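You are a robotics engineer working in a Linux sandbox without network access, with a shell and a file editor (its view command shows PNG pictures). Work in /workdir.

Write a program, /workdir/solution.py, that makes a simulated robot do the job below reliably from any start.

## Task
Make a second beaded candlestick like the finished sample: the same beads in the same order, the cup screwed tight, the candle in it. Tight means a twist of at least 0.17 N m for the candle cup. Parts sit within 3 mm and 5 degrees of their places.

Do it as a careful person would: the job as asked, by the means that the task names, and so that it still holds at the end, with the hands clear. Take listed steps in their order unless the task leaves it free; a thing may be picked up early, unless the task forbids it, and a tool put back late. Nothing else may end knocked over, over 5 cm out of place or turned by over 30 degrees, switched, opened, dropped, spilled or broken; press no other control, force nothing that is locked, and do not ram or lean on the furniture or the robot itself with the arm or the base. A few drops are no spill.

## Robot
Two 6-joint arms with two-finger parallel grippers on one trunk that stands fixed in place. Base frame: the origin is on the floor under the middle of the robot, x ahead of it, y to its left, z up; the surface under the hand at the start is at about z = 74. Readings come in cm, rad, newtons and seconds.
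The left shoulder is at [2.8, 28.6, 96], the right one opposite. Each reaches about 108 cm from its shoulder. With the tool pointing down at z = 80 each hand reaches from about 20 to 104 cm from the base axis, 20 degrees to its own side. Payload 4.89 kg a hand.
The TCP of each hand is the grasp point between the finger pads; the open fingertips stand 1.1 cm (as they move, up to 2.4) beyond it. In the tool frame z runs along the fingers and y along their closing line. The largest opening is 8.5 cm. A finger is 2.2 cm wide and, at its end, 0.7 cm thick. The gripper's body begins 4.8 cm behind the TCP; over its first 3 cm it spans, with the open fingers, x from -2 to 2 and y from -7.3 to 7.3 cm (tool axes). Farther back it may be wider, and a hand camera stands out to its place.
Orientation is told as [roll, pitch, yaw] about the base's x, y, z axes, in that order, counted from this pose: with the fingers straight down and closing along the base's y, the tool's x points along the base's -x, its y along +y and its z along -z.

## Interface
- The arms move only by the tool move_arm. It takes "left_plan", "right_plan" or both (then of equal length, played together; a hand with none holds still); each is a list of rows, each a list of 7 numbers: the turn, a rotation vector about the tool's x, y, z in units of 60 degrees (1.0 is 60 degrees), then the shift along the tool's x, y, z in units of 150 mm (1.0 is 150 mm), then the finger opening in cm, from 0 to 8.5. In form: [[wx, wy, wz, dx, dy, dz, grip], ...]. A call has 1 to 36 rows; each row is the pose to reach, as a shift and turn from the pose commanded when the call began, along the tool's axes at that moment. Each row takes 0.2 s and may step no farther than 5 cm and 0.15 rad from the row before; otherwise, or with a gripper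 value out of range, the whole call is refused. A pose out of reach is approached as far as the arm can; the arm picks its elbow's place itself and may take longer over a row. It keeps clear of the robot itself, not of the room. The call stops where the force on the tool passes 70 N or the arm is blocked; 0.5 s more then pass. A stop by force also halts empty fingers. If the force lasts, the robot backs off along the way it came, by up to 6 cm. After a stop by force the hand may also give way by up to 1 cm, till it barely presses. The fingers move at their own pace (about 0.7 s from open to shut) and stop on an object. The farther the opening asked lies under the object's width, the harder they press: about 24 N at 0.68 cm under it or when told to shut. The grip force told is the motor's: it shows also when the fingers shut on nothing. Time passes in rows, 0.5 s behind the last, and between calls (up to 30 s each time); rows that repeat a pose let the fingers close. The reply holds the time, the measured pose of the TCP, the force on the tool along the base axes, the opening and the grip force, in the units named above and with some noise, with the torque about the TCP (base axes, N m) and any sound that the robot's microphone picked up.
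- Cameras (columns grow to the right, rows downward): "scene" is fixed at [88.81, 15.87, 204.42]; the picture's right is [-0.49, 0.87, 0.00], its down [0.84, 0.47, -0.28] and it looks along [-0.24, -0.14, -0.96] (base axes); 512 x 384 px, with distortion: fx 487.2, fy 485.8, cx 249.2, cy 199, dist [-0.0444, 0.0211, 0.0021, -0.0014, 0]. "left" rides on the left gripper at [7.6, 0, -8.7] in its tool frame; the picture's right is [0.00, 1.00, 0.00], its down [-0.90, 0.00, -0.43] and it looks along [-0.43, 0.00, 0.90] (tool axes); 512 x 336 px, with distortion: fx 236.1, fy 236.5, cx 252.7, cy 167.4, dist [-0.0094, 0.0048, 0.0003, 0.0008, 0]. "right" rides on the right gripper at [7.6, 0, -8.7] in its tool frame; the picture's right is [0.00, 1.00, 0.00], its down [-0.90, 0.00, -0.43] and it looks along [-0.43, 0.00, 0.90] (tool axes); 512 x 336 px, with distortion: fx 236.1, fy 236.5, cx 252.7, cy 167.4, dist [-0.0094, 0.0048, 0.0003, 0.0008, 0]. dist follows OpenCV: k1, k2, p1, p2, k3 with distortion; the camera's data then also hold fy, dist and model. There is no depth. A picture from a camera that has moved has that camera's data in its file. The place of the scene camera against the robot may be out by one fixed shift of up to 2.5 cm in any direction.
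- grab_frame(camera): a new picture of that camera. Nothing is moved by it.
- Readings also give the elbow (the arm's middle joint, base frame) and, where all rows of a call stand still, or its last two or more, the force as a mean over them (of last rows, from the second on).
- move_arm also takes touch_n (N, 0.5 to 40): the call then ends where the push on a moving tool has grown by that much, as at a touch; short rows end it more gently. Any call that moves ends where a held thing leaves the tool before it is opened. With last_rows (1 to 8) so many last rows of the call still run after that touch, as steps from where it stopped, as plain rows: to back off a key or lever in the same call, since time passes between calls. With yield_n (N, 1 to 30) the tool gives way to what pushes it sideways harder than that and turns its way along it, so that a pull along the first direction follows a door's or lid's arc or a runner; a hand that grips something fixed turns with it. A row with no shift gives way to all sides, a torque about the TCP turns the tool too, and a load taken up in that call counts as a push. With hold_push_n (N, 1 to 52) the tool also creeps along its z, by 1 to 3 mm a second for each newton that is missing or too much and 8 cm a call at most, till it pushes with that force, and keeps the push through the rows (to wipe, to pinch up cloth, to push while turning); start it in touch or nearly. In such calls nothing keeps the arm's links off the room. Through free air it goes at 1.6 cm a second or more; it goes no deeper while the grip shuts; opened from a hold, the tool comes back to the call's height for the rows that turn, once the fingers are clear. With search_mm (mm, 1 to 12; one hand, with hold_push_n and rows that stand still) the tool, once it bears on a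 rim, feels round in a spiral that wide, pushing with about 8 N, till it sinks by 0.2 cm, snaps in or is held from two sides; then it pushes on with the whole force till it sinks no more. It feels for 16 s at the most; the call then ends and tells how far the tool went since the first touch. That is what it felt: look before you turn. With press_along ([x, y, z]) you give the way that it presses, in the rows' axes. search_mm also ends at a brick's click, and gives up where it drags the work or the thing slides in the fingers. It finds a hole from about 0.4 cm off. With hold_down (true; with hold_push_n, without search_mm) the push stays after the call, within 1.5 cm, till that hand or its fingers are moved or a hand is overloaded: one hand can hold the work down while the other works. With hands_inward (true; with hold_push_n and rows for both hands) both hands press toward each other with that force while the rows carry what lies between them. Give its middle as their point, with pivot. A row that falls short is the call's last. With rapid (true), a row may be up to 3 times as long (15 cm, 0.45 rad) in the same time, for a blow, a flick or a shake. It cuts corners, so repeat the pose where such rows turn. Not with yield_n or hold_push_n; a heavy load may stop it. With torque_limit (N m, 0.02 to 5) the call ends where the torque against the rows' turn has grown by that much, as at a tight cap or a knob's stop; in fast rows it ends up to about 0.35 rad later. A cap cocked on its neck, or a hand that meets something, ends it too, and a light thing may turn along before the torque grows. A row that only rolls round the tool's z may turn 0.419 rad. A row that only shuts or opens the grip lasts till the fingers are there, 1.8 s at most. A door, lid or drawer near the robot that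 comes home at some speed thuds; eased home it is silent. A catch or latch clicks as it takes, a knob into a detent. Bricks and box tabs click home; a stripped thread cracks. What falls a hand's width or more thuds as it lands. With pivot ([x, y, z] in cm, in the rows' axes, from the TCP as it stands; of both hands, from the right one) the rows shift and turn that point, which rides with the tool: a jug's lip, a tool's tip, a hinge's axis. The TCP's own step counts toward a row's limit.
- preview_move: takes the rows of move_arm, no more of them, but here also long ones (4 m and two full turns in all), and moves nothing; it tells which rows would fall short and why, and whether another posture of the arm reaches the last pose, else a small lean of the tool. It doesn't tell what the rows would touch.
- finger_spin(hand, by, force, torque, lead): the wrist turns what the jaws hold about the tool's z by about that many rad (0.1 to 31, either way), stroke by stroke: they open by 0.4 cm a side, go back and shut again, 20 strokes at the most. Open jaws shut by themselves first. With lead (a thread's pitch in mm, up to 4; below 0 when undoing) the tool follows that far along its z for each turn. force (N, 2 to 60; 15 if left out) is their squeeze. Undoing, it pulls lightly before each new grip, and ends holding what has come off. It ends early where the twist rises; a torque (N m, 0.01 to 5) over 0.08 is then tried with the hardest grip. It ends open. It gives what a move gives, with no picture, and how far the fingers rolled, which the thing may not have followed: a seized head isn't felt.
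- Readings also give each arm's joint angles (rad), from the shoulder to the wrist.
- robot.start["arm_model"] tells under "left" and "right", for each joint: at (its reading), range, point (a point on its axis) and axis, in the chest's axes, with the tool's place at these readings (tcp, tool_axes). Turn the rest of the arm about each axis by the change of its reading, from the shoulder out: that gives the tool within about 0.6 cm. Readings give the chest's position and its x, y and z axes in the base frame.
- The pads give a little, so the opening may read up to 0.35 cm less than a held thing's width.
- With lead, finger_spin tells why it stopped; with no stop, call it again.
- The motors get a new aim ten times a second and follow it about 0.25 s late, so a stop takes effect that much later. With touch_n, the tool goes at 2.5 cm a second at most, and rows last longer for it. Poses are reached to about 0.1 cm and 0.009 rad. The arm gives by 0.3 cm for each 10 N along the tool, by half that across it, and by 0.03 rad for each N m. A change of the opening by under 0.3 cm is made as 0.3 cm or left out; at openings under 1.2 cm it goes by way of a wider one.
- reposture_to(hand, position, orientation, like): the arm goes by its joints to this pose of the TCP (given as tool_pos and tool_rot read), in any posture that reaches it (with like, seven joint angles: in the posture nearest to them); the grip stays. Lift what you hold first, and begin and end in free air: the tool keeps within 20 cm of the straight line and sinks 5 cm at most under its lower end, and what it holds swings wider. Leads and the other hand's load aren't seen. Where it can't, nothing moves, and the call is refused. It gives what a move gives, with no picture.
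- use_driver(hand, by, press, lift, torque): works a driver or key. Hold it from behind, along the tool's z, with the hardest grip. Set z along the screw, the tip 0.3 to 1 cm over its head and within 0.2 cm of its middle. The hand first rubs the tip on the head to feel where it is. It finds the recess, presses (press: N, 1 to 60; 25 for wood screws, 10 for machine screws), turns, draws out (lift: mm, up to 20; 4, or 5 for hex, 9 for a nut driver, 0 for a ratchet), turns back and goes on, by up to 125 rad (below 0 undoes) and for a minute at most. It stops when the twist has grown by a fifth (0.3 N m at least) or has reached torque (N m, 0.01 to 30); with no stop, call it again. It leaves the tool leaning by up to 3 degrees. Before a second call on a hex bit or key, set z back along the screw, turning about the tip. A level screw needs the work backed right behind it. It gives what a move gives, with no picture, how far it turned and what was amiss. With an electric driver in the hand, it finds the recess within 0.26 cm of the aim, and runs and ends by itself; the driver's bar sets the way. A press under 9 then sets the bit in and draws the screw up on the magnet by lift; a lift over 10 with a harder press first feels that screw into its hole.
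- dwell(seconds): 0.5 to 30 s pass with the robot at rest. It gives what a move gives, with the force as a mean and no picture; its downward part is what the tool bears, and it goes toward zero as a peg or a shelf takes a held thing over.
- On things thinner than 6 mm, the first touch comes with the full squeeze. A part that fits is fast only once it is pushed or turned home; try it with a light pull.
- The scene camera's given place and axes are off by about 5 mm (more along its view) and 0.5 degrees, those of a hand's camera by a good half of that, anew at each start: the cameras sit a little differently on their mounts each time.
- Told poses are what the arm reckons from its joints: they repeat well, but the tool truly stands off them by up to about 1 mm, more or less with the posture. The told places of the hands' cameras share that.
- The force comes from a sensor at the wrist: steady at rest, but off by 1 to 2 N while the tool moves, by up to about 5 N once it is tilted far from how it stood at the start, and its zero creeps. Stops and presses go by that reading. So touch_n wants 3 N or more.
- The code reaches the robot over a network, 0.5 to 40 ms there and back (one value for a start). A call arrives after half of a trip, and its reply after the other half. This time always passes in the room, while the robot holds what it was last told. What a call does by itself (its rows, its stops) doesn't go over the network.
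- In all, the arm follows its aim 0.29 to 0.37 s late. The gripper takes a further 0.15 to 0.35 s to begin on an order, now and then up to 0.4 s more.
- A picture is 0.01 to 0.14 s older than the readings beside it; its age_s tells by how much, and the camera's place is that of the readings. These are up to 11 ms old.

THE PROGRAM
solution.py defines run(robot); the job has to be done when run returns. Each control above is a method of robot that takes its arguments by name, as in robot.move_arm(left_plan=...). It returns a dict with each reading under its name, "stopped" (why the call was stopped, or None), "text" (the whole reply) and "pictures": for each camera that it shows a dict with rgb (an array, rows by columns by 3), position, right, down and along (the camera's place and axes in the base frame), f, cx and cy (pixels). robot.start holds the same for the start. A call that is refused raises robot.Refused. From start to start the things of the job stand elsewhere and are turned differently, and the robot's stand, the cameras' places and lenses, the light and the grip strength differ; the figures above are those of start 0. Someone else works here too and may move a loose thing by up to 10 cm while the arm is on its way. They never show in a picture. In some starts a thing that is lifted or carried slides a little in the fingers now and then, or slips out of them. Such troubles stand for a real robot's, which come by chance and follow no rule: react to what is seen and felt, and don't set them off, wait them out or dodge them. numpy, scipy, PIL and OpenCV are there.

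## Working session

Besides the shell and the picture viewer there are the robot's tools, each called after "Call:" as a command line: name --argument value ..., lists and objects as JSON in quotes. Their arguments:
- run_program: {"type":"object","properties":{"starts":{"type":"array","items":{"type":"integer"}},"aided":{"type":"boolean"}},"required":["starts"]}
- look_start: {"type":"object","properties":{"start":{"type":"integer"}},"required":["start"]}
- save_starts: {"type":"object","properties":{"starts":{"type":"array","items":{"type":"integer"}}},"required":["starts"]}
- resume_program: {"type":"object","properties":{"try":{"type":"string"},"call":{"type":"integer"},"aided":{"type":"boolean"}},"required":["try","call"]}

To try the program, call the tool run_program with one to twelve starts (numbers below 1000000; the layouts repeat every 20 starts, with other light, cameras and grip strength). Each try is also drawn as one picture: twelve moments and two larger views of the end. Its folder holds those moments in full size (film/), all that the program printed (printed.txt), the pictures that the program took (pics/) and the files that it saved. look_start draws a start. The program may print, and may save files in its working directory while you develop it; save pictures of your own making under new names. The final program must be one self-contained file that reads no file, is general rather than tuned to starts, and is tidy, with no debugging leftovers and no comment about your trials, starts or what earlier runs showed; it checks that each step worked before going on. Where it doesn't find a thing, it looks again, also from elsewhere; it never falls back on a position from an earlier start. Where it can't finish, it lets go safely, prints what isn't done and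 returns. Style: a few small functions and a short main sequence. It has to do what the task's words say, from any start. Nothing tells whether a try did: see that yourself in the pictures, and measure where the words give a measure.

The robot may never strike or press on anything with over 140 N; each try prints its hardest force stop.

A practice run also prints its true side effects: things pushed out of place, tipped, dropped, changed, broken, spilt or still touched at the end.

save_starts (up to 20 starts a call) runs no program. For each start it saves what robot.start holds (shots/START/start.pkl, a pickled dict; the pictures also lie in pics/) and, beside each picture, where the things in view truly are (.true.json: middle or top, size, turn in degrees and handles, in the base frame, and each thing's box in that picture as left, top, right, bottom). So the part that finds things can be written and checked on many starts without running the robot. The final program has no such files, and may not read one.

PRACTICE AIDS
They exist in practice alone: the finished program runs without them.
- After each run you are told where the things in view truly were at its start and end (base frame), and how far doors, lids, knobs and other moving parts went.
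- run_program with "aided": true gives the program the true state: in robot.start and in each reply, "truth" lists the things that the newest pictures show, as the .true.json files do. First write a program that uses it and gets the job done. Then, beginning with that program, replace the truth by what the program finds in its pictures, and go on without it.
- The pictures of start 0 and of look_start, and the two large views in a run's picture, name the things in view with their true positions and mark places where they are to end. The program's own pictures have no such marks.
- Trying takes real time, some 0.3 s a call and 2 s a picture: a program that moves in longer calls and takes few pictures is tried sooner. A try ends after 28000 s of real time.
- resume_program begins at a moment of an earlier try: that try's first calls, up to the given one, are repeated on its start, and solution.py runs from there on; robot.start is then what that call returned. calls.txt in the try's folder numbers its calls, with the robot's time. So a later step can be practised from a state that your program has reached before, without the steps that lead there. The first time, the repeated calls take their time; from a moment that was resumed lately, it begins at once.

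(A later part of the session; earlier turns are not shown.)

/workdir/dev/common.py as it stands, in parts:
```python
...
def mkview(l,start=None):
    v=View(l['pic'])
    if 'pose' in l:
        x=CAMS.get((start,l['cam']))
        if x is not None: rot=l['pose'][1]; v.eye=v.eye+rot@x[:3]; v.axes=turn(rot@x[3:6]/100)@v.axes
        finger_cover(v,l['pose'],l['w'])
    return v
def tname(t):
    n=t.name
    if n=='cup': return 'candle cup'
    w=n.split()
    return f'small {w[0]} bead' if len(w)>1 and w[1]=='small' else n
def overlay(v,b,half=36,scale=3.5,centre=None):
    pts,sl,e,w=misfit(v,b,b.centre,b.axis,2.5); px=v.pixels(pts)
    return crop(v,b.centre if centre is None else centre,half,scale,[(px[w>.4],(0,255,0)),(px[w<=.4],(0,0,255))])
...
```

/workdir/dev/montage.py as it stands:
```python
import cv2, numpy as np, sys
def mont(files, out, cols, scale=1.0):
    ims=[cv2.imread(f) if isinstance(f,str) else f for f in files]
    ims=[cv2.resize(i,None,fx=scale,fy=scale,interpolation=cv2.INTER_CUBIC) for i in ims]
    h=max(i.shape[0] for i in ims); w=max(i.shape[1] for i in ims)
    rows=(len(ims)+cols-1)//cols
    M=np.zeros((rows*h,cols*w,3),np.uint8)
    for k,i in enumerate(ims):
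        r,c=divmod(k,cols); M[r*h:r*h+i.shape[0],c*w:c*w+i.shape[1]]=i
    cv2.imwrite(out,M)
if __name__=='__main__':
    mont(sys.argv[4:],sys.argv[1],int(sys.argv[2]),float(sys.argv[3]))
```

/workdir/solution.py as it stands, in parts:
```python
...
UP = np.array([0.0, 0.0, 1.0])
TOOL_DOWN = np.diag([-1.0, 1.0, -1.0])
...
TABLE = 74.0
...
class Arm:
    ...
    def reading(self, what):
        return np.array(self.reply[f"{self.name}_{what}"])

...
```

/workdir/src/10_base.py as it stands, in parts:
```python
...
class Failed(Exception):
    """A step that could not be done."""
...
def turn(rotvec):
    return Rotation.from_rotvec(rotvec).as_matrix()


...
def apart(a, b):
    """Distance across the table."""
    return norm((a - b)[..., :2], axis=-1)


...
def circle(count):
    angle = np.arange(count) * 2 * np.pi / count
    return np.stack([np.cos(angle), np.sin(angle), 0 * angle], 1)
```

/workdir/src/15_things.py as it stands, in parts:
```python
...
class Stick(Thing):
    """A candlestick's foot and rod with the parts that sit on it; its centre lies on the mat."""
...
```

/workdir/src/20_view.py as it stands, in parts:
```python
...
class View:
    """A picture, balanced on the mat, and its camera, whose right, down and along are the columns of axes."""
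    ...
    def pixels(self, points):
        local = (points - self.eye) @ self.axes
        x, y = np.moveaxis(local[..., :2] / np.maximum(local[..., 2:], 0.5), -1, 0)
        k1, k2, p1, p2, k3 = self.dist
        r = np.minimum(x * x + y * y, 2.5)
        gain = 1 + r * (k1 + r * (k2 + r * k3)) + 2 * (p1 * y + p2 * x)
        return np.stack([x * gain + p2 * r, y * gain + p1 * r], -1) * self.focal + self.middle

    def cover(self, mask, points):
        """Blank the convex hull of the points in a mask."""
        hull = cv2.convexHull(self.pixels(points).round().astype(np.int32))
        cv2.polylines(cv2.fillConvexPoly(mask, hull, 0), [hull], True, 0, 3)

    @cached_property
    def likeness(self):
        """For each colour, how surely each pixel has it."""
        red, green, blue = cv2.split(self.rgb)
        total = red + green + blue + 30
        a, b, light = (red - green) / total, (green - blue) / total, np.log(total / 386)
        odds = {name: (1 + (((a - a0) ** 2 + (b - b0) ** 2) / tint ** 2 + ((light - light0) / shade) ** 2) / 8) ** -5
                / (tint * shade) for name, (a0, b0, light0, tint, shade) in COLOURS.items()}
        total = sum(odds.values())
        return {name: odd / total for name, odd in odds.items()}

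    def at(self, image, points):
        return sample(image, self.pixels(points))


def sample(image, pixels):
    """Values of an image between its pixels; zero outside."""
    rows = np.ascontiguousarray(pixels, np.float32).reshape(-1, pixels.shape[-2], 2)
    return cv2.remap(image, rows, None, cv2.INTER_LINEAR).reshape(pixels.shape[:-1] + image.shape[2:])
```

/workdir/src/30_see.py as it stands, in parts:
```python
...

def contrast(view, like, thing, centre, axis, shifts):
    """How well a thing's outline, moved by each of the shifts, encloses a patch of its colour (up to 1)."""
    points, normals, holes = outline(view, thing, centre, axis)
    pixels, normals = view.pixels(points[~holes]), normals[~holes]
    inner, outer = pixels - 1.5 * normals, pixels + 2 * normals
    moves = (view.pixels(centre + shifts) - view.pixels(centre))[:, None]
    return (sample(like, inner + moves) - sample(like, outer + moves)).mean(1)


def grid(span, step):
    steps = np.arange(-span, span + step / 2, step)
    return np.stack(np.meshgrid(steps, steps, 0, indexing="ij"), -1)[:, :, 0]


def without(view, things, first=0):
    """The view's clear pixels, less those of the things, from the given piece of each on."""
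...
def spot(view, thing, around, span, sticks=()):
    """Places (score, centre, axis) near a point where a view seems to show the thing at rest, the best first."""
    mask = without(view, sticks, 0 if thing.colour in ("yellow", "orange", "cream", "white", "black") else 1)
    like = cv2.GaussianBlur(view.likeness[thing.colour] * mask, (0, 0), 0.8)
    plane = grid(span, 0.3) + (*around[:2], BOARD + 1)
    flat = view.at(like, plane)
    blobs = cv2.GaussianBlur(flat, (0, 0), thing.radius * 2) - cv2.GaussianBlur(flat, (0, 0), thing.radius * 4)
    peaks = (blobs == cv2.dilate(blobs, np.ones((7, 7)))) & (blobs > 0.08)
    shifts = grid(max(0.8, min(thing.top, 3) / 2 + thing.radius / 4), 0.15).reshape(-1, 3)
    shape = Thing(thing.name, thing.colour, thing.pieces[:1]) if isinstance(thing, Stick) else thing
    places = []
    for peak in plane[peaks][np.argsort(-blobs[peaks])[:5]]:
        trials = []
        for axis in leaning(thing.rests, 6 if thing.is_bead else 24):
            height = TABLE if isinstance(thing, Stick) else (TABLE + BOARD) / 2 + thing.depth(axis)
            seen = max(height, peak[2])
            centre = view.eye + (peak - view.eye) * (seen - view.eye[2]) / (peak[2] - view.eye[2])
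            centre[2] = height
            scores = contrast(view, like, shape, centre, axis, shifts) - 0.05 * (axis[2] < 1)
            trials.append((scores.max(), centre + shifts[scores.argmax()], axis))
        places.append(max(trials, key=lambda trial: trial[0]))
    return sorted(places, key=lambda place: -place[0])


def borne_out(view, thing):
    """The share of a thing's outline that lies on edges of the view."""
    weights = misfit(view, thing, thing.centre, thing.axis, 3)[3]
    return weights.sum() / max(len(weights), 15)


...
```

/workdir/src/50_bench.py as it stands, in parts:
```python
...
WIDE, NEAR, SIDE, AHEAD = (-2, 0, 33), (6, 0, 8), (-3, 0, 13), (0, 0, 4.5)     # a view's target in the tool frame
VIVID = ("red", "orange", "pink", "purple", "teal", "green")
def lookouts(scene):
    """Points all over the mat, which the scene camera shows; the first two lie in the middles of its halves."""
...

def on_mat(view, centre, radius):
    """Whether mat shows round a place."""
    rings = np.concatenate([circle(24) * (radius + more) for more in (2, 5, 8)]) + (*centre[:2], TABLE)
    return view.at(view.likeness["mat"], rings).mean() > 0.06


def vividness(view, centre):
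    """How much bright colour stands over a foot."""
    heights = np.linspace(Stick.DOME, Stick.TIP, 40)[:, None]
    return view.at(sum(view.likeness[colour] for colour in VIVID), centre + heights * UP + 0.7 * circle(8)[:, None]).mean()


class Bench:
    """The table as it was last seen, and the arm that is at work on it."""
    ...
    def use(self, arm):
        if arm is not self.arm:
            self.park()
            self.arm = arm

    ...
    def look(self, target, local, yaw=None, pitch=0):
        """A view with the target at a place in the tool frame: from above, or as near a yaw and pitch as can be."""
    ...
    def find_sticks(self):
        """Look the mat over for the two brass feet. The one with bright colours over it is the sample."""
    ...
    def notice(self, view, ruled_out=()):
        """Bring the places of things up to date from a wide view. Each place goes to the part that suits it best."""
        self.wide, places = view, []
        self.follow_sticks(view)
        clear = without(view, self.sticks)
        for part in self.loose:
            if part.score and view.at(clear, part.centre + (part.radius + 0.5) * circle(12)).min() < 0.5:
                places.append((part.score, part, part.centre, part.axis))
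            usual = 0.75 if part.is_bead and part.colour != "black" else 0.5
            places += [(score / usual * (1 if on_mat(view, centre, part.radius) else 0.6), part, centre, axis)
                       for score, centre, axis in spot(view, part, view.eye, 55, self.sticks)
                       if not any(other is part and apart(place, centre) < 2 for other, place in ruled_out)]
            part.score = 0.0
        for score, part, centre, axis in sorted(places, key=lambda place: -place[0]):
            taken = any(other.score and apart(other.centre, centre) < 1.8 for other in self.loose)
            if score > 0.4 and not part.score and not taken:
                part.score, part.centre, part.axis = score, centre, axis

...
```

```bash
cd /workdir && cat > dev/t9.py <<'EOF'
from common import *
ims=[]
for s in (318,436,438,316):
    st=pickle.load(open(f'shots/{s}/start.pkl','rb')); v=View(st['pictures']['scene'])
    ims+=[v.rgb[...,::-1].clip(0,255).astype(np.uint8),np.dstack([(v.likeness['mat']*255).astype(np.uint8)]*3)]
mont(ims,'view/a.png',4)
def views():
    for d in sorted(glob.glob('runs/006*')):
        for l in pickle.load(open(d+'/log.pkl','rb')):
            if l['tag']=='survey': yield mkview(l),l['truth'],d[-3:]+l['cam'][0]
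    for s in list(range(300,320))+list(range(420,440)):
        st=pickle.load(open(f'shots/{s}/start.pkl','rb'))
        for c in('left','right'):
            l=dict(pic=st['pictures'][c],cam=c,w=8.5,pose=(np.array(st[c+'_tool_pos']),Rotation.from_euler('xyz',st[c+'_tool_rot']).as_matrix()@TOOL_DOWN))
            yield mkview(l),json.load(open(f'shots/{s}/pics/000_{c}.true.json'))['things']+json.load(open(f'shots/{s}/pics/000_scene.true.json'))['things'],f'{s}{c[0]}'
if __name__=='__main__':
  for v,truth,tag in views():
    for sc,c,_ in spot(v,Stick('f'),v.eye,55):
        if sc<.25: continue
        n=[t['name'][:4] for t in truth if 'stick' in t['name'] and apart(np.array(t['centre']),c)<2]
        seen=v.at(v.clear,c+np.linspace(2,18,20)[:,None]*UP).mean()
        if not n or (n[0]=='fini' and vividness(v,c)<.3): print(tag,n,round(sc,2),c.round(),round(vividness(v,c),2),on_mat(v,c,5),round(seen,2))
EOF
python3 dev/t9.py
```

```text
100l [] 0.32 [ 68. -32.  74.] 0.05 True 0.1
100r ['fini'] 0.5 [ 69. -32.  74.] 0.21 True 0.2
122l [] 0.5 [ 76. -30.  74.] 0.22 True 0.5
122r ['fini'] 0.4 [ 76. -30.  74.] 0.13 True 0.0
143l [] 0.55 [ 76. -20.  74.] 0.44 True 0.7
166l ['fini'] 0.51 [ 67. -27.  74.] 0.18 True 0.25
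166r ['fini'] 0.45 [ 68. -28.  74.] 0.0 True 0.0
188l [] 0.45 [70. 30. 74.] 0.45 True 0.7
211l [] 0.42 [ 77. -13.  74.] 0.07 True 0.1
232l [] 0.4 [ 76. -23.  74.] 0.14 True 0.18
232r ['fini'] 0.56 [ 76. -23.  74.] 0.17 True 0.29
257l [] 0.38 [ 79. -22.  74.] 0.18 True 0.25
257l [] 0.26 [131.  30.  74.] 0.0 False 0.86
302r [] 0.3 [103. -35.  74.] 0.0 False 0.29
307l ['fini', 'fini'] 0.32 [ 75. -27.  74.] 0.17 True 0.35
307r [] 0.28 [101. -23.  74.] 0.01 True 0.35
312l ['fini', 'fini'] 0.28 [ 76. -23.  74.] 0.11 True 0.15
313r [] 0.27 [ 96. -32.  74.] 0.0 False 0.4
315l ['fini', 'fini'] 0.35 [ 77. -34.  74.] 0.18 True 0.25
316r [] 0.25 [101. -22.  74.] 0.0 True 0.55
317r ['fini', 'fini'] 0.52 [ 79. -22.  74.] 0.25 True 0.54
319l ['fini', 'fini'] 0.28 [ 67. -35.  74.] 0.0 True 0.0
420r [] 0.29 [ 81. -22.  74.] 0.0 True 0.36
423l ['fini', 'fini'] 0.27 [ 76. -20.  74.] 0.0 True 0.0
424r [] 0.25 [103. -10.  74.] 0.01 False 0.5
425r [] 0.37 [101. -21.  74.] 0.0 False 0.2
427l ['fini', 'fini'] 0.37 [ 75. -27.  74.] 0.19 True 0.3
429r [] 0.3 [103. -20.  74.] 0.0 False 0.5
432l ['fini', 'fini'] 0.3 [ 76. -23.  74.] 0.2 True 0.45
433r [] 0.26 [ 94. -27.  74.] 0.0 False 0.5
435l ['fini', 'fini'] 0.26 [ 78. -34.  74.] 0.0 True 0.05
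435r ['fini', 'fini'] 0.65 [ 78. -34.  74.] 0.29 True 0.45
```

View /workdir/view/a.png

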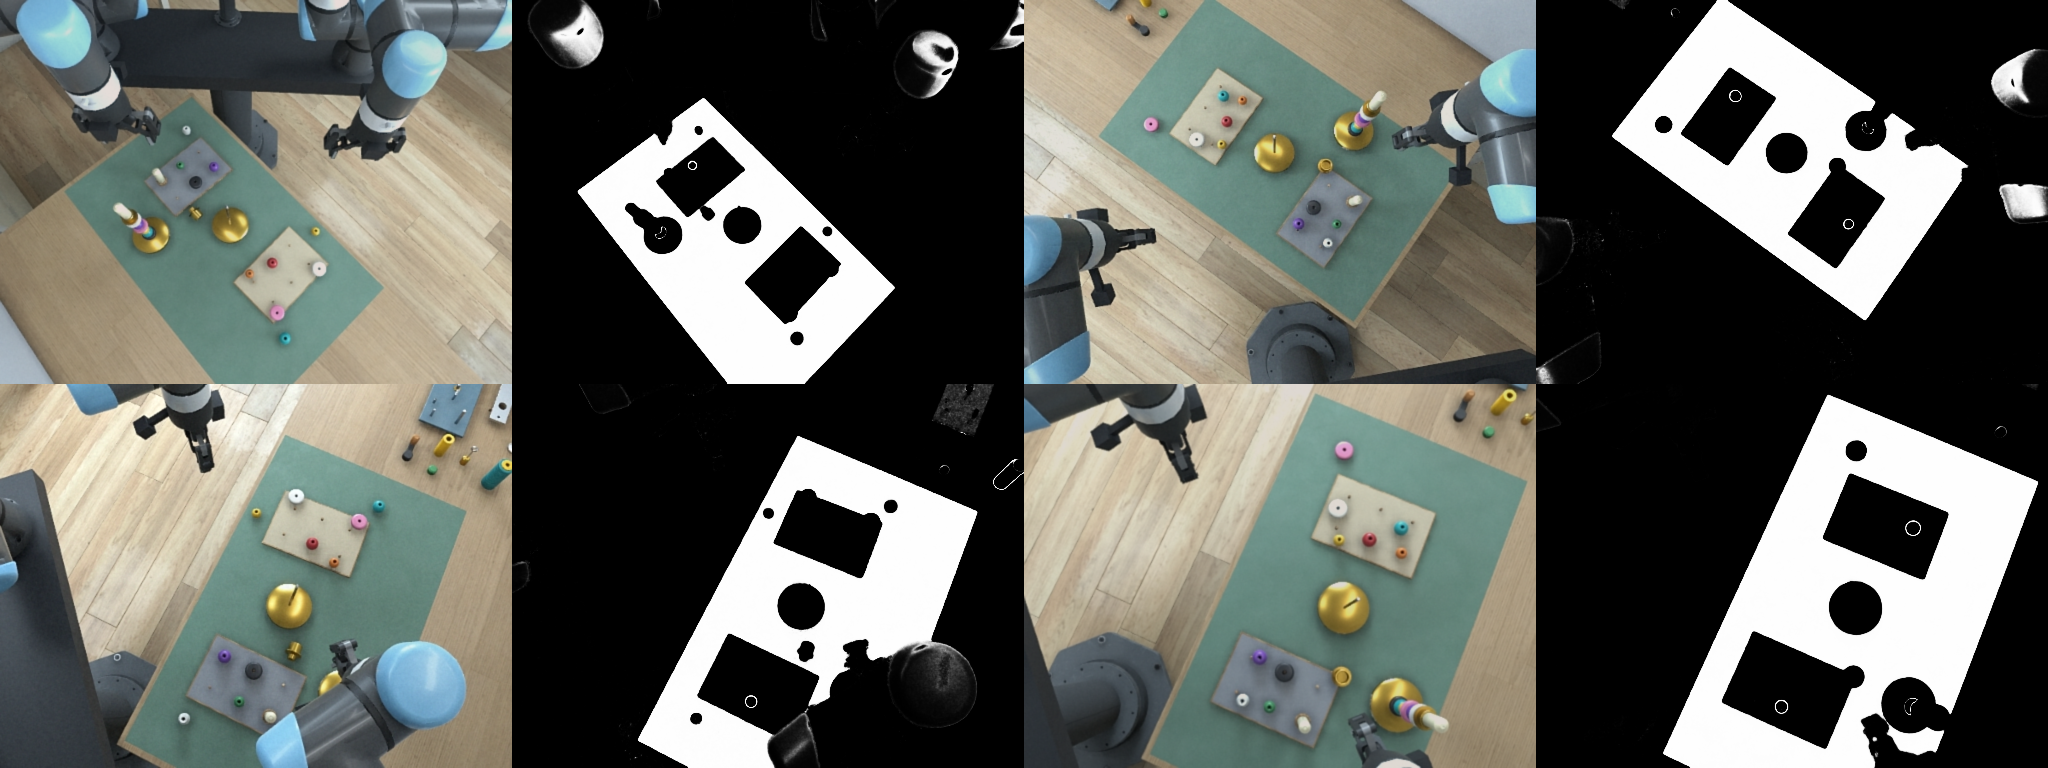

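```bash
cd /workdir && cat > dev/ed.py <<'EOF'
def sub(path, old, new):
    path='/workdir/src/'+path
    s=open(path).read(); assert s.count(old)==1,(path,old,s.count(old)); open(path,'w').write(s.replace(old,new))
def block(path, start, end, new):
    path='/workdir/src/'+path
    s=open(path).read(); assert s.count(start)==1,(start,s.count(start)); a=s.index(start); b=s.index(end,a+len(start)) if end else len(s)
    open(path,'w').write(s[:a]+new+s[b:])
EOF
python3 - <<'EOF'
import sys; sys.path.insert(0,'/workdir/dev')
from ed import *
block('50_bench.py','def lookouts(scene):','def on_mat','''def lookouts(scene):
    """Points all over the mat, which the scene camera shows; the first two lie in its halves, the third between them."""
    plane = grid(75, 1) + (65, 10, TABLE)
    mat = cv2.morphologyEx(np.uint8(scene.at(scene.likeness["mat"], plane) > 0.5), cv2.MORPH_OPEN, np.ones((3, 3)))
    if mat.sum() < 300:
        raise Failed("the mat is not in sight")
    patch = cv2.connectedComponents(cv2.dilate(mat, np.ones((7, 7))))[1] * mat
    points = plane[patch == np.bincount(patch[mat > 0]).argmax()]
    middle, (first, second), angle = cv2.minAreaRect(np.float32(points[:, :2]))
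    axes = turn(np.radians(angle + 90 * (second > first)) * UP)
    return [(*middle, TABLE) + axes @ (along, across, 0) for along, across in
            ((-18, 0), (18, 0), (0, 0), (-32, -14), (-32, 14), (0, 18), (32, 14), (32, -14), (0, -18))]


''')
block('50_bench.py','def vividness(','class Bench','''def is_beaded(view, centre):
    """Whether bright colours stand over a foot; None if the view doesn't show enough of its stem."""
    stem = centre + np.linspace(Stick.DOME, Stick.TIP, 40)[:, None] * UP + 0.7 * circle(8)[:, None]
    shown = view.at(view.clear, stem).mean()
    vivid = view.at(view.clear * sum(view.likeness[colour] for colour in VIVID), stem).mean()
    return bool(vivid > 0.2 * shown) if shown > 0.6 else None


''')
block('50_bench.py','    def find_sticks(self):','    def follow_sticks','''    def find_sticks(self):
        """Look the mat over for the two brass feet, the bare one and the sample's, and for the loose parts."""
        views, feet, points = [], {False: [], True: [], None: []}, list(self.lookouts)
        while points:
            point = points.pop(0)
            self.use(min(self.arms, key=lambda arm: max(apart(point, arm.base), 70) + (arm is not self.arm)))
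            views.append(self.look(point, WIDE, 110 * (len(views) // 3) or None))
            for score, centre, _ in spot(views[-1], self.stick, point, 45):
                if score > 0.33 and on_mat(views[-1], centre, self.stick.radius):
                    feet[is_beaded(views[-1], centre)].append((score, *centre))
            if len(views) > 1 and feet[False] and feet[True]:
                self.stick.centre, self.sample.centre = (np.array(max(feet[beaded])[1:]) for beaded in (False, True))
                return [self.notice(view) for view in views]
            if len(views) in (2, 4, 6):
                known = np.reshape(feet[False] + feet[True], (-1, 4))[:, 1:]
                points[:0] = [np.array(place[1:]) for place in sorted(feet[None], reverse=True)
                              if (apart(known, place[1:]) > 5).all()][:1]
        raise Failed("the bare foot and the sample were not both found")

''')
EOF
cat > dev/t10.py <<'EOF'
from common import *
from t9 import views
for s in list(range(0,20))+list(range(300,320))+list(range(420,440)):
    st=pickle.load(open(f'shots/{s}/start.pkl','rb')); T={t['name']:t for t in json.load(open(f'shots/{s}/pics/000_scene.true.json'))['things']}
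    L=lookouts(View(st['pictures']['scene']))
    f=np.array(T['bare candlestick foot']['centre']) if 'bare candlestick foot' in T else L[2]*np.nan
    print(s,(L[2]-f)[:2].round().astype(int),round(np.degrees(np.arctan2(*(L[1]-L[0])[1::-1]))%180),end=' | ')
print()
class R: pass
R.start=st; cnt={}; t0=time.time(); n=0
for v,truth,tag in views():
    T={t['name']:np.array(t['centre']) for t in truth}
    for sc,c,_ in spot(v,Stick('f'),v.eye,55):
        if sc>.33 and on_mat(v,c,5):
            k=([t['name'][:4] for t in truth if 'stick' in t['name'] and apart(np.array(t['centre']),c)<2]+['?'])[0],is_beaded(v,c); cnt[k]=cnt.get(k,0)+1
    if 'bare candlestick foot' not in T or 'finished sample candlestick' not in T: continue
    b=Bench(R); b.stick.centre=T['bare candlestick foot']*(1,1,0)+74*UP; b.sample.centre=T['finished sample candlestick']*(1,1,0)+74*UP
    b.notice(v); n+=1
    for p in b.loose:
        c=T.get(tname(p)); vis=c is not None and v.at(without(v,b.sticks),c+circle(8)*2.5).min()>.5
        ok=p.score and c is not None and apart(c,p.centre)<2
        if vis and not ok: print(tag,'MISS',p.name,round(p.score,2),[q.name for q in b.loose if q.score and apart(q.centre,c)<2])
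        elif p.score and not ok and c is not None: print(tag,'false',p.name,round(p.score,2),[k for k in T if apart(T[k],p.centre)<2.5],end='; ')
print(cnt,(time.time()-t0)/n)
EOF
python3 dev/t10.py
```

```text
0 [ 7 -3] 45 | 1 [8 0] 90 | 2 [  5 -10] 45 | 3 [ 2 -1] 45 | 4 [ 9 -6] 45 | 5 [ 2 -4] 44 | 6 [ 7 -8] 45 | 7 [ 8 -9] 45 | 8 [4 1] 90 | 9 [ 4 -7] 46 | 10 [ 4 -3] 45 | 11 [ 1 -3] 45 | 12 [ 2 -2] 44 | 13 [ 7 -7] 45 | 14 [ 8 -7] 45 | 15 [ 4 -5] 45 | 16 [ 0 -1] 45 | 17 [ 0 -3] 44 | 18 [ 3 -5] 45 | 19 [ 8 -5] 45 | 300 [ 5 -5] 45 | 301 [9 2] 90 | 302 [ 3 -7] 45 | 303 [ 2 -2] 45 | 304 [10 -7] 45 | 305 [ 3 -5] 45 | 306 [ 3 -6] 45 | 307 [ 6 -7] 45 | 308 [3 1] 90 | 309 [ 4 -6] 45 | 310 [ 5 -2] 45 | 311 [2 1] 45 | 312 [ 2 -4] 45 | 313 [ 4 -5] 45 | 314 [ 5 -9] 45 | 315 [ 4 -5] 45 | 316 [ 1 -1] 46 | 317 [ 1 -1] 45 | 318 [ 2 -6] 45 | 319 [ 7 -5] 45 | 420 [8 0] 45 | 421 [3 0] 90 | 422 [ 4 -8] 45 | 423 [ 3 -1] 45 | 424 [11 -8] 45 | 425 [ 2 -4] 45 | 426 [ 3 -3] 46 | 427 [ 7 -8] 45 | 428 [5 0] 90 | 429 [ 5 -5] 45 | 430 [ 3 -3] 45 | 431 [ 0 -1] 46 | 432 [ 4 -2] 45 | 433 [ 7 -6] 45 | 434 [  6 -11] 45 | 435 [  6 -10] 45 | 436 [1 0] 45 | 437 [ 1 -1] 45 | 438 [ 4 -3] 45 | 439 [ 5 -4] 45 | 
143r false white disc bead 0.43 []; 166r false white disc bead 0.4 []; 232r false white disc bead 0.45 []; 300l false cup 0.57 ['small yellow bead']; 301l MISS candle 1.24 []
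301r false white disc bead 0.51 []; 302l false green small bead 1.1 []; 302l false white barrel bead 1.0 ['white disc bead']; 302l false cup 0.59 []; 302r false white barrel bead 0.46 []; 303l false black disc bead 0.43 []; 303l false green small bead 0.92 []; 303l false cup 0.55 ['small yellow bead']; 303r false pink disc bead 0.48 ['pink disc bead']; 303r false white barrel bead 0.5 []; 304l false black disc bead 0.55 []; 304l false green small bead 1.06 []; 304r false white barrel bead 0.48 ['white disc bead']; 305l false green small bead 1.08 []; 305l false cup 0.59 ['small yellow bead']; 305r false white disc bead 0.41 []; 306l false green small bead 0.52 []; 307l false white barrel bead 0.52 []; 307l false candle 0.44 []; 308l MISS candle 1.15 []
309l false white barrel bead 0.42 []; 310l false white barrel bead 0.72 []; 310l false cup 0.64 ['small yellow bead']; 312l false candle 0.42 []; 312r MISS black disc bead 1.23 []
313l false green small bead 1.1 []; 313l false candle 0.45 []; 315l false white barrel bead 0.68 []; 315r false candle 0.4 []; 316l false candle 0.41 []; 316r false white barrel bead 0.51 []; 317l false white barrel bead 0.62 []; 317r MISS black disc bead 0.65 []
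318r false white barrel bead 0.51 []; 420l false black disc bead 0.65 []; 420l false green small bead 1.14 []; 420l false cup 0.77 []; 421l MISS candle 1.26 []
423l false candle 0.41 []; 424l false white disc bead 0.5 []; 424l false white barrel bead 0.5 ['white disc bead']; 424l false cup 0.62 ['small yellow bead']; 425l false pink disc bead 0.46 ['pink disc bead']; 425l false green small bead 0.7 []; 425l false cup 0.78 []; 426l false black disc bead 0.41 []; 426l false green small bead 1.09 []; 426l false cup 0.76 []; 427l false green small bead 1.0 []; 428l false black disc bead 0.42 []; 428l false white disc bead 0.42 []; 428l false green small bead 1.16 []; 428l false white barrel bead 0.7 []; 428l false cup 0.91 []; 428l false candle 0.46 []; 428r false white disc bead 0.48 []; 429l false white barrel bead 0.69 []; 429l MISS candle 0.8 []
429r false white barrel bead 0.4 ['white disc bead']; 429r false candle 0.46 []; 433l false black disc bead 0.59 []; 433l false green small bead 1.07 []; 433l false cup 0.82 []; 434l false candle 0.54 []; 435l false candle 0.48 []; 436l false white barrel bead 0.41 []; 437l false white barrel bead 0.56 []; 437l false candle 0.4 []; 438r false white barrel bead 0.6 ['white disc bead']; 439l false green small bead 1.02 []; 439l false cup 0.66 ['small yellow bead']; 439r false black disc bead 0.48 []; {('bare', False): 59, ('fini', None): 12, ('?', None): 4, ('bare', None): 29, ('?', True): 2, ('fini', True): 37} 0.37763658534275013
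```

```bash
cd /workdir && python3 - <<'EOF'
import sys; sys.path.insert(0,'/workdir/dev')
from ed import *
block('50_bench.py','def on_mat(','def is_beaded','')
sub('50_bench.py','on_mat(views[-1], centre, self.stick.radius)','views[-1].on_mat(centre)')
sub('50_bench.py','on_mat(view, centre, part.radius)','view.on_mat(centre)')
sub('20_view.py','''    def at(self, image, points):''','''    @cached_property
    def mat_outline(self):
        mat = cv2.morphologyEx(np.uint8(self.likeness["mat"] > 0.5), cv2.MORPH_OPEN, np.ones((9, 9)))
        return cv2.convexHull(cv2.findNonZero(mat)) if mat.any() else np.zeros((1, 1, 2), np.int32)

    def on_mat(self, point):
        return cv2.pointPolygonTest(self.mat_outline, self.pixels(point).tolist(), True) > -8

    def at(self, image, points):''')
sub('30_see.py','- 0.05 * (axis[2] < 1)','- 0.04 * thing.top * (axis[2] < 1)')
EOF
cat > dev/t10.py <<'EOF'
from common import *
from t9 import views
class R: pass
R.start=pickle.load(open(f'shots/0/start.pkl','rb')); ims=[]
for v,truth,tag in views():
    T={t['name']:np.array(t['centre']) for t in truth}
    if 'bare candlestick foot' not in T or 'finished sample candlestick' not in T: continue
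    b=Bench(R); b.stick.centre=T['bare candlestick foot']*(1,1,0)+74*UP; b.sample.centre=T['finished sample candlestick']*(1,1,0)+74*UP
    b.notice(v)
    for p in b.loose:
        c=T.get(tname(p)); vis=c is not None and v.at(without(v,b.sticks),c+circle(8)*2.5).min()>.5
        ok=p.score and c is not None and apart(c,p.centre)<2
        if (vis and not ok) or (p.score>.62 and not ok and c is not None):
            print(tag,'MISS' if vis else 'false',p.name,round(p.score,2),end='; ')
            if p.score: ims.append(overlay(v,p,45,2))
mont(ims,'view/a.png',8)
EOF
python3 dev/t10.py
```

```text
211r MISS black disc bead 1.04; 302l false green small bead 0.66; 302l false white barrel bead 1.0; 304l false green small bead 0.64; 305l false green small bead 0.65; 312r MISS black disc bead 1.29; 313l false green small bead 0.66; 317r MISS black disc bead 0.7; 420l false green small bead 0.68; 420l false cup 0.75; 424l false cup 0.62; 425l false green small bead 0.7; 425l false cup 0.75; 426l false green small bead 0.65; 426l false cup 0.74; 428l false green small bead 0.7; 428l false cup 0.91; 429l MISS candle 0.8; 433l false green small bead 0.64; 433l false cup 0.8; 439l false cup 0.66; 
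```

View /workdir/view/a.png

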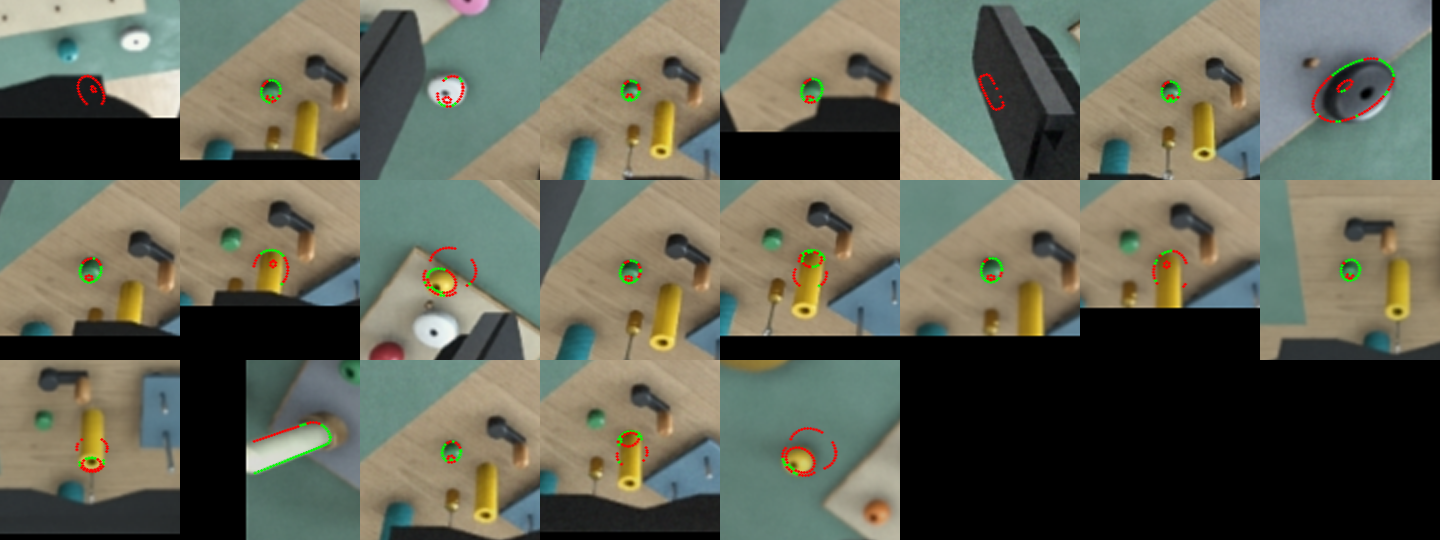

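```bash
cd /workdir && python3 - <<'EOF'
import sys; sys.path.insert(0,'/workdir/dev')
from ed import *
sub('30_see.py','def contrast(view, like, thing, centre, axis, shifts):','def contrast(view, like, mask, thing, centre, axis, shifts):')
sub('30_see.py','return (sample(like, inner + moves) - sample(like, outer + moves)).mean(1)','return ((sample(like, inner + moves) - sample(like, outer + moves)) * sample(mask, outer + moves)).mean(1)')
sub('30_see.py','contrast(view, like, shape,','contrast(view, like, mask, shape,')
sub('20_view.py','self.likeness["mat"] > 0.5), cv2.MORPH_OPEN','self.likeness["mat"] > 0.9), cv2.MORPH_OPEN')
EOF
python3 dev/t10.py; echo
cat > dev/trace.py <<'EOF'


# ------------------------------------------------ dev trace
import functools, traceback, time as _time, pickle as _pk
_out=open('notes.txt','w'); _S={'T':{},'clock':0,'calls':0,'pics':0,'log':[]}
def _say(*a): print(f"{_S['clock']:6.1f} c{_S['calls']} p{_S['pics']}",*a,file=_out,flush=True)
def _tn(t):
    w=t.name.split()
    return {'cup':'candle cup','foot':'bare candlestick foot','sample':'finished sample candlestick'}.get(t.name) or (f'small {w[0]} bead' if len(w)>1 and w[1]=='small' else t.name)
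def _r(x,n=2): return np.round(np.array(x,float),n).tolist()
def _err(t):
    if t.centre is None: return f'{t.name} None'
    s=f"{t.name} {_r(t.centre)} tilt {np.degrees(np.arccos(np.clip(t.axis[2],-1,1))):.1f}"
    T=_S['T'].get(_tn(t))
    return s+(f" err {_r((t.centre-T['centre'])[:2 if isinstance(t,Stick) else 3])} true tilt {T['tilt']}" if T else '')
class _Robot:
    def __init__(s,r): s.r=r; s.start=r.start; s.Refused=r.Refused
    def __getattr__(s,n):
        def call(**k):
            rep=getattr(s.r,n)(**k); _S['calls']+=1; _S['clock']=rep.get('clock',_S['clock'])
            for t in rep.get('truth') or []: _S['T'][t['name']]=t
            if n=='grab_frame': _S['pics']+=1
            if rep.get('heard'): _say('   heard',rep['heard'])
            if rep.get('stopped') and 'touch_n' not in k or 'left the' in str(rep.get('stopped')): _say('   STOP',n,rep['stopped'])
            if n=='finger_spin': _say('   spin',[l for l in rep['text'].split('\n') if 'rad' in l][:2],rep[k['hand']+'_tool_pos'])
            return rep
        return call
def _wrap(owner,name,after):
    f=getattr(owner,name) if isinstance(owner,type) else globals()[name]
    @functools.wraps(f)
    def g(*a,**k):
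        try: r=f(*a,**k)
        except Failed as e: _say(name,'FAILED',e); raise
        m=after(r,*a,**k)
        if m: _say(name,m)
        return r
    setattr(owner,name,g) if isinstance(owner,type) else globals().__setitem__(name,g)
def _snap(r,arm):
    _S['log'].append(dict(pic=_S['pics'],call=_S['calls'],cam=arm.name,pose=arm.measured,w=float(arm.reading('grip_width')),mount=arm.mount,truth=dict(_S['T'])))
    _pk.dump(_S['log'],open('log.pkl','wb'))
_wrap(Arm,'snap',_snap)
_wrap(Bench,'find_sticks',lambda r,b:[_err(s) for s in b.sticks])
_wrap(Bench,'follow_sticks',lambda r,b,v:r and ['MOVED']+[_err(s) for s in b.sticks])
_wrap(Bench,'calibrate',lambda r,b:(b.arm.name,_r(b.arm.mount,3),_err(b.stick)))
_wrap(Bench,'locate',lambda r,b,p,*a:(b.arm.name,_err(p),round(p.score,2),round(float(borne_out(r,p)),2)))
_wrap(Bench,'shows_on_stick',lambda r,b,p,*a:(p.name,r))
_wrap(None,'read_beads',lambda r,*a:str(r and [p.name[:-5] for p in r]))
_wrap(None,'measure',lambda r,v,p,*a:len(v)>1 and (_err(p),_r([borne_out(x,p) for x in v])))
_wrap(None,'best_grasp',lambda r,b,p,*a:(f"yaw {np.degrees(np.arctan2(-r[0][0,1],r[0][1,1])):.0f} pitch {np.degrees(np.arcsin(r[0][2,0])):.0f} off",_r((p.centre-r[1])@r[0])))
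_wrap(None,'pick_up',lambda r,b,p,*a:(_err(p),'offset',_r(b.arm.offset),'stem',_r(b.arm.stem),float(b.arm.reading('grip_width'))))
_wrap(None,'set_down',lambda r,b:_r(b.arm.pos))
_wrap(None,'aim',lambda r,b:(_err(b.arm.held),_err(b.stick),'offset',_r(b.arm.offset),'stem',_r(b.arm.stem)))
_wrap(None,'feel',lambda r,arm,m,d:(_r(m),round(float(r),2),_r(arm.reading('force'),1)))
_wrap(None,'let_go',lambda r,arm,*a:_r(arm.pos))
_wrap(None,'add',lambda r,b,p,*a:p.name+' DONE\n')
_run=run
def run(robot):
    try: _run(_Robot(robot))
    except Exception: traceback.print_exc(file=_out); _out.flush(); print(traceback.format_exc()[-600:])
    _say('END')
EOF
cat > dev/build.sh <<'EOF'
#!/bin/sh
cd /workdir; if [ "$1" = final ]; then cat src/*.py > solution.py; else cat src/*.py dev/trace.py $1 > solution.py; fi; python3 -c "import ast;ast.parse(open('/workdir/solution.py').read())"; wc -l solution.py
EOF
chmod +x dev/build.sh; dev/build.sh; tail -5 runs/007_start28/calls.txt; grep -i -m3 "rad" runs/007_start28/notes.txt | cut -c1-600; ls runs/007_start28 runs/007_start28/pics | head -30
```

```text
302l false green small bead 0.66; 302l false white barrel bead 0.8; 304l false green small bead 0.64; 305l false green small bead 0.65; 313l false green small bead 0.66; 317r MISS black disc bead 0.7; 420l false green small bead 0.68; 420l false cup 0.74; 424l false cup 0.62; 425l false green small bead 0.7; 425l false cup 0.75; 426l false green small bead 0.65; 426l false cup 0.65; 428l false green small bead 0.7; 428l false cup 0.91; 429l MISS candle 0.78; 433l false green small bead 0.64; 433l false cup 0.8; 439l false cup 0.66; 
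1178 solution.py
188 226.4 s grab_frame
189 291.8 s finger_spin
190 291.8 s grab_frame
191 339.1 s finger_spin
192 339.1 s grab_frame
runs/007_start28:
calls.txt
film
film.png
log.pkl
notes.txt
pics
printed.txt
solution.py

runs/007_start28/pics:
000_left.json
000_left.png
000_right.json
000_right.png
000_scene.json
000_scene.png
004_scene.json
004_scene.png
006_left.json
006_left.png
009_left.json
009_left.png
013_left.json
013_left.png
016_left.json
016_left.png
018_left.json
018_left.png
021_left.json
```

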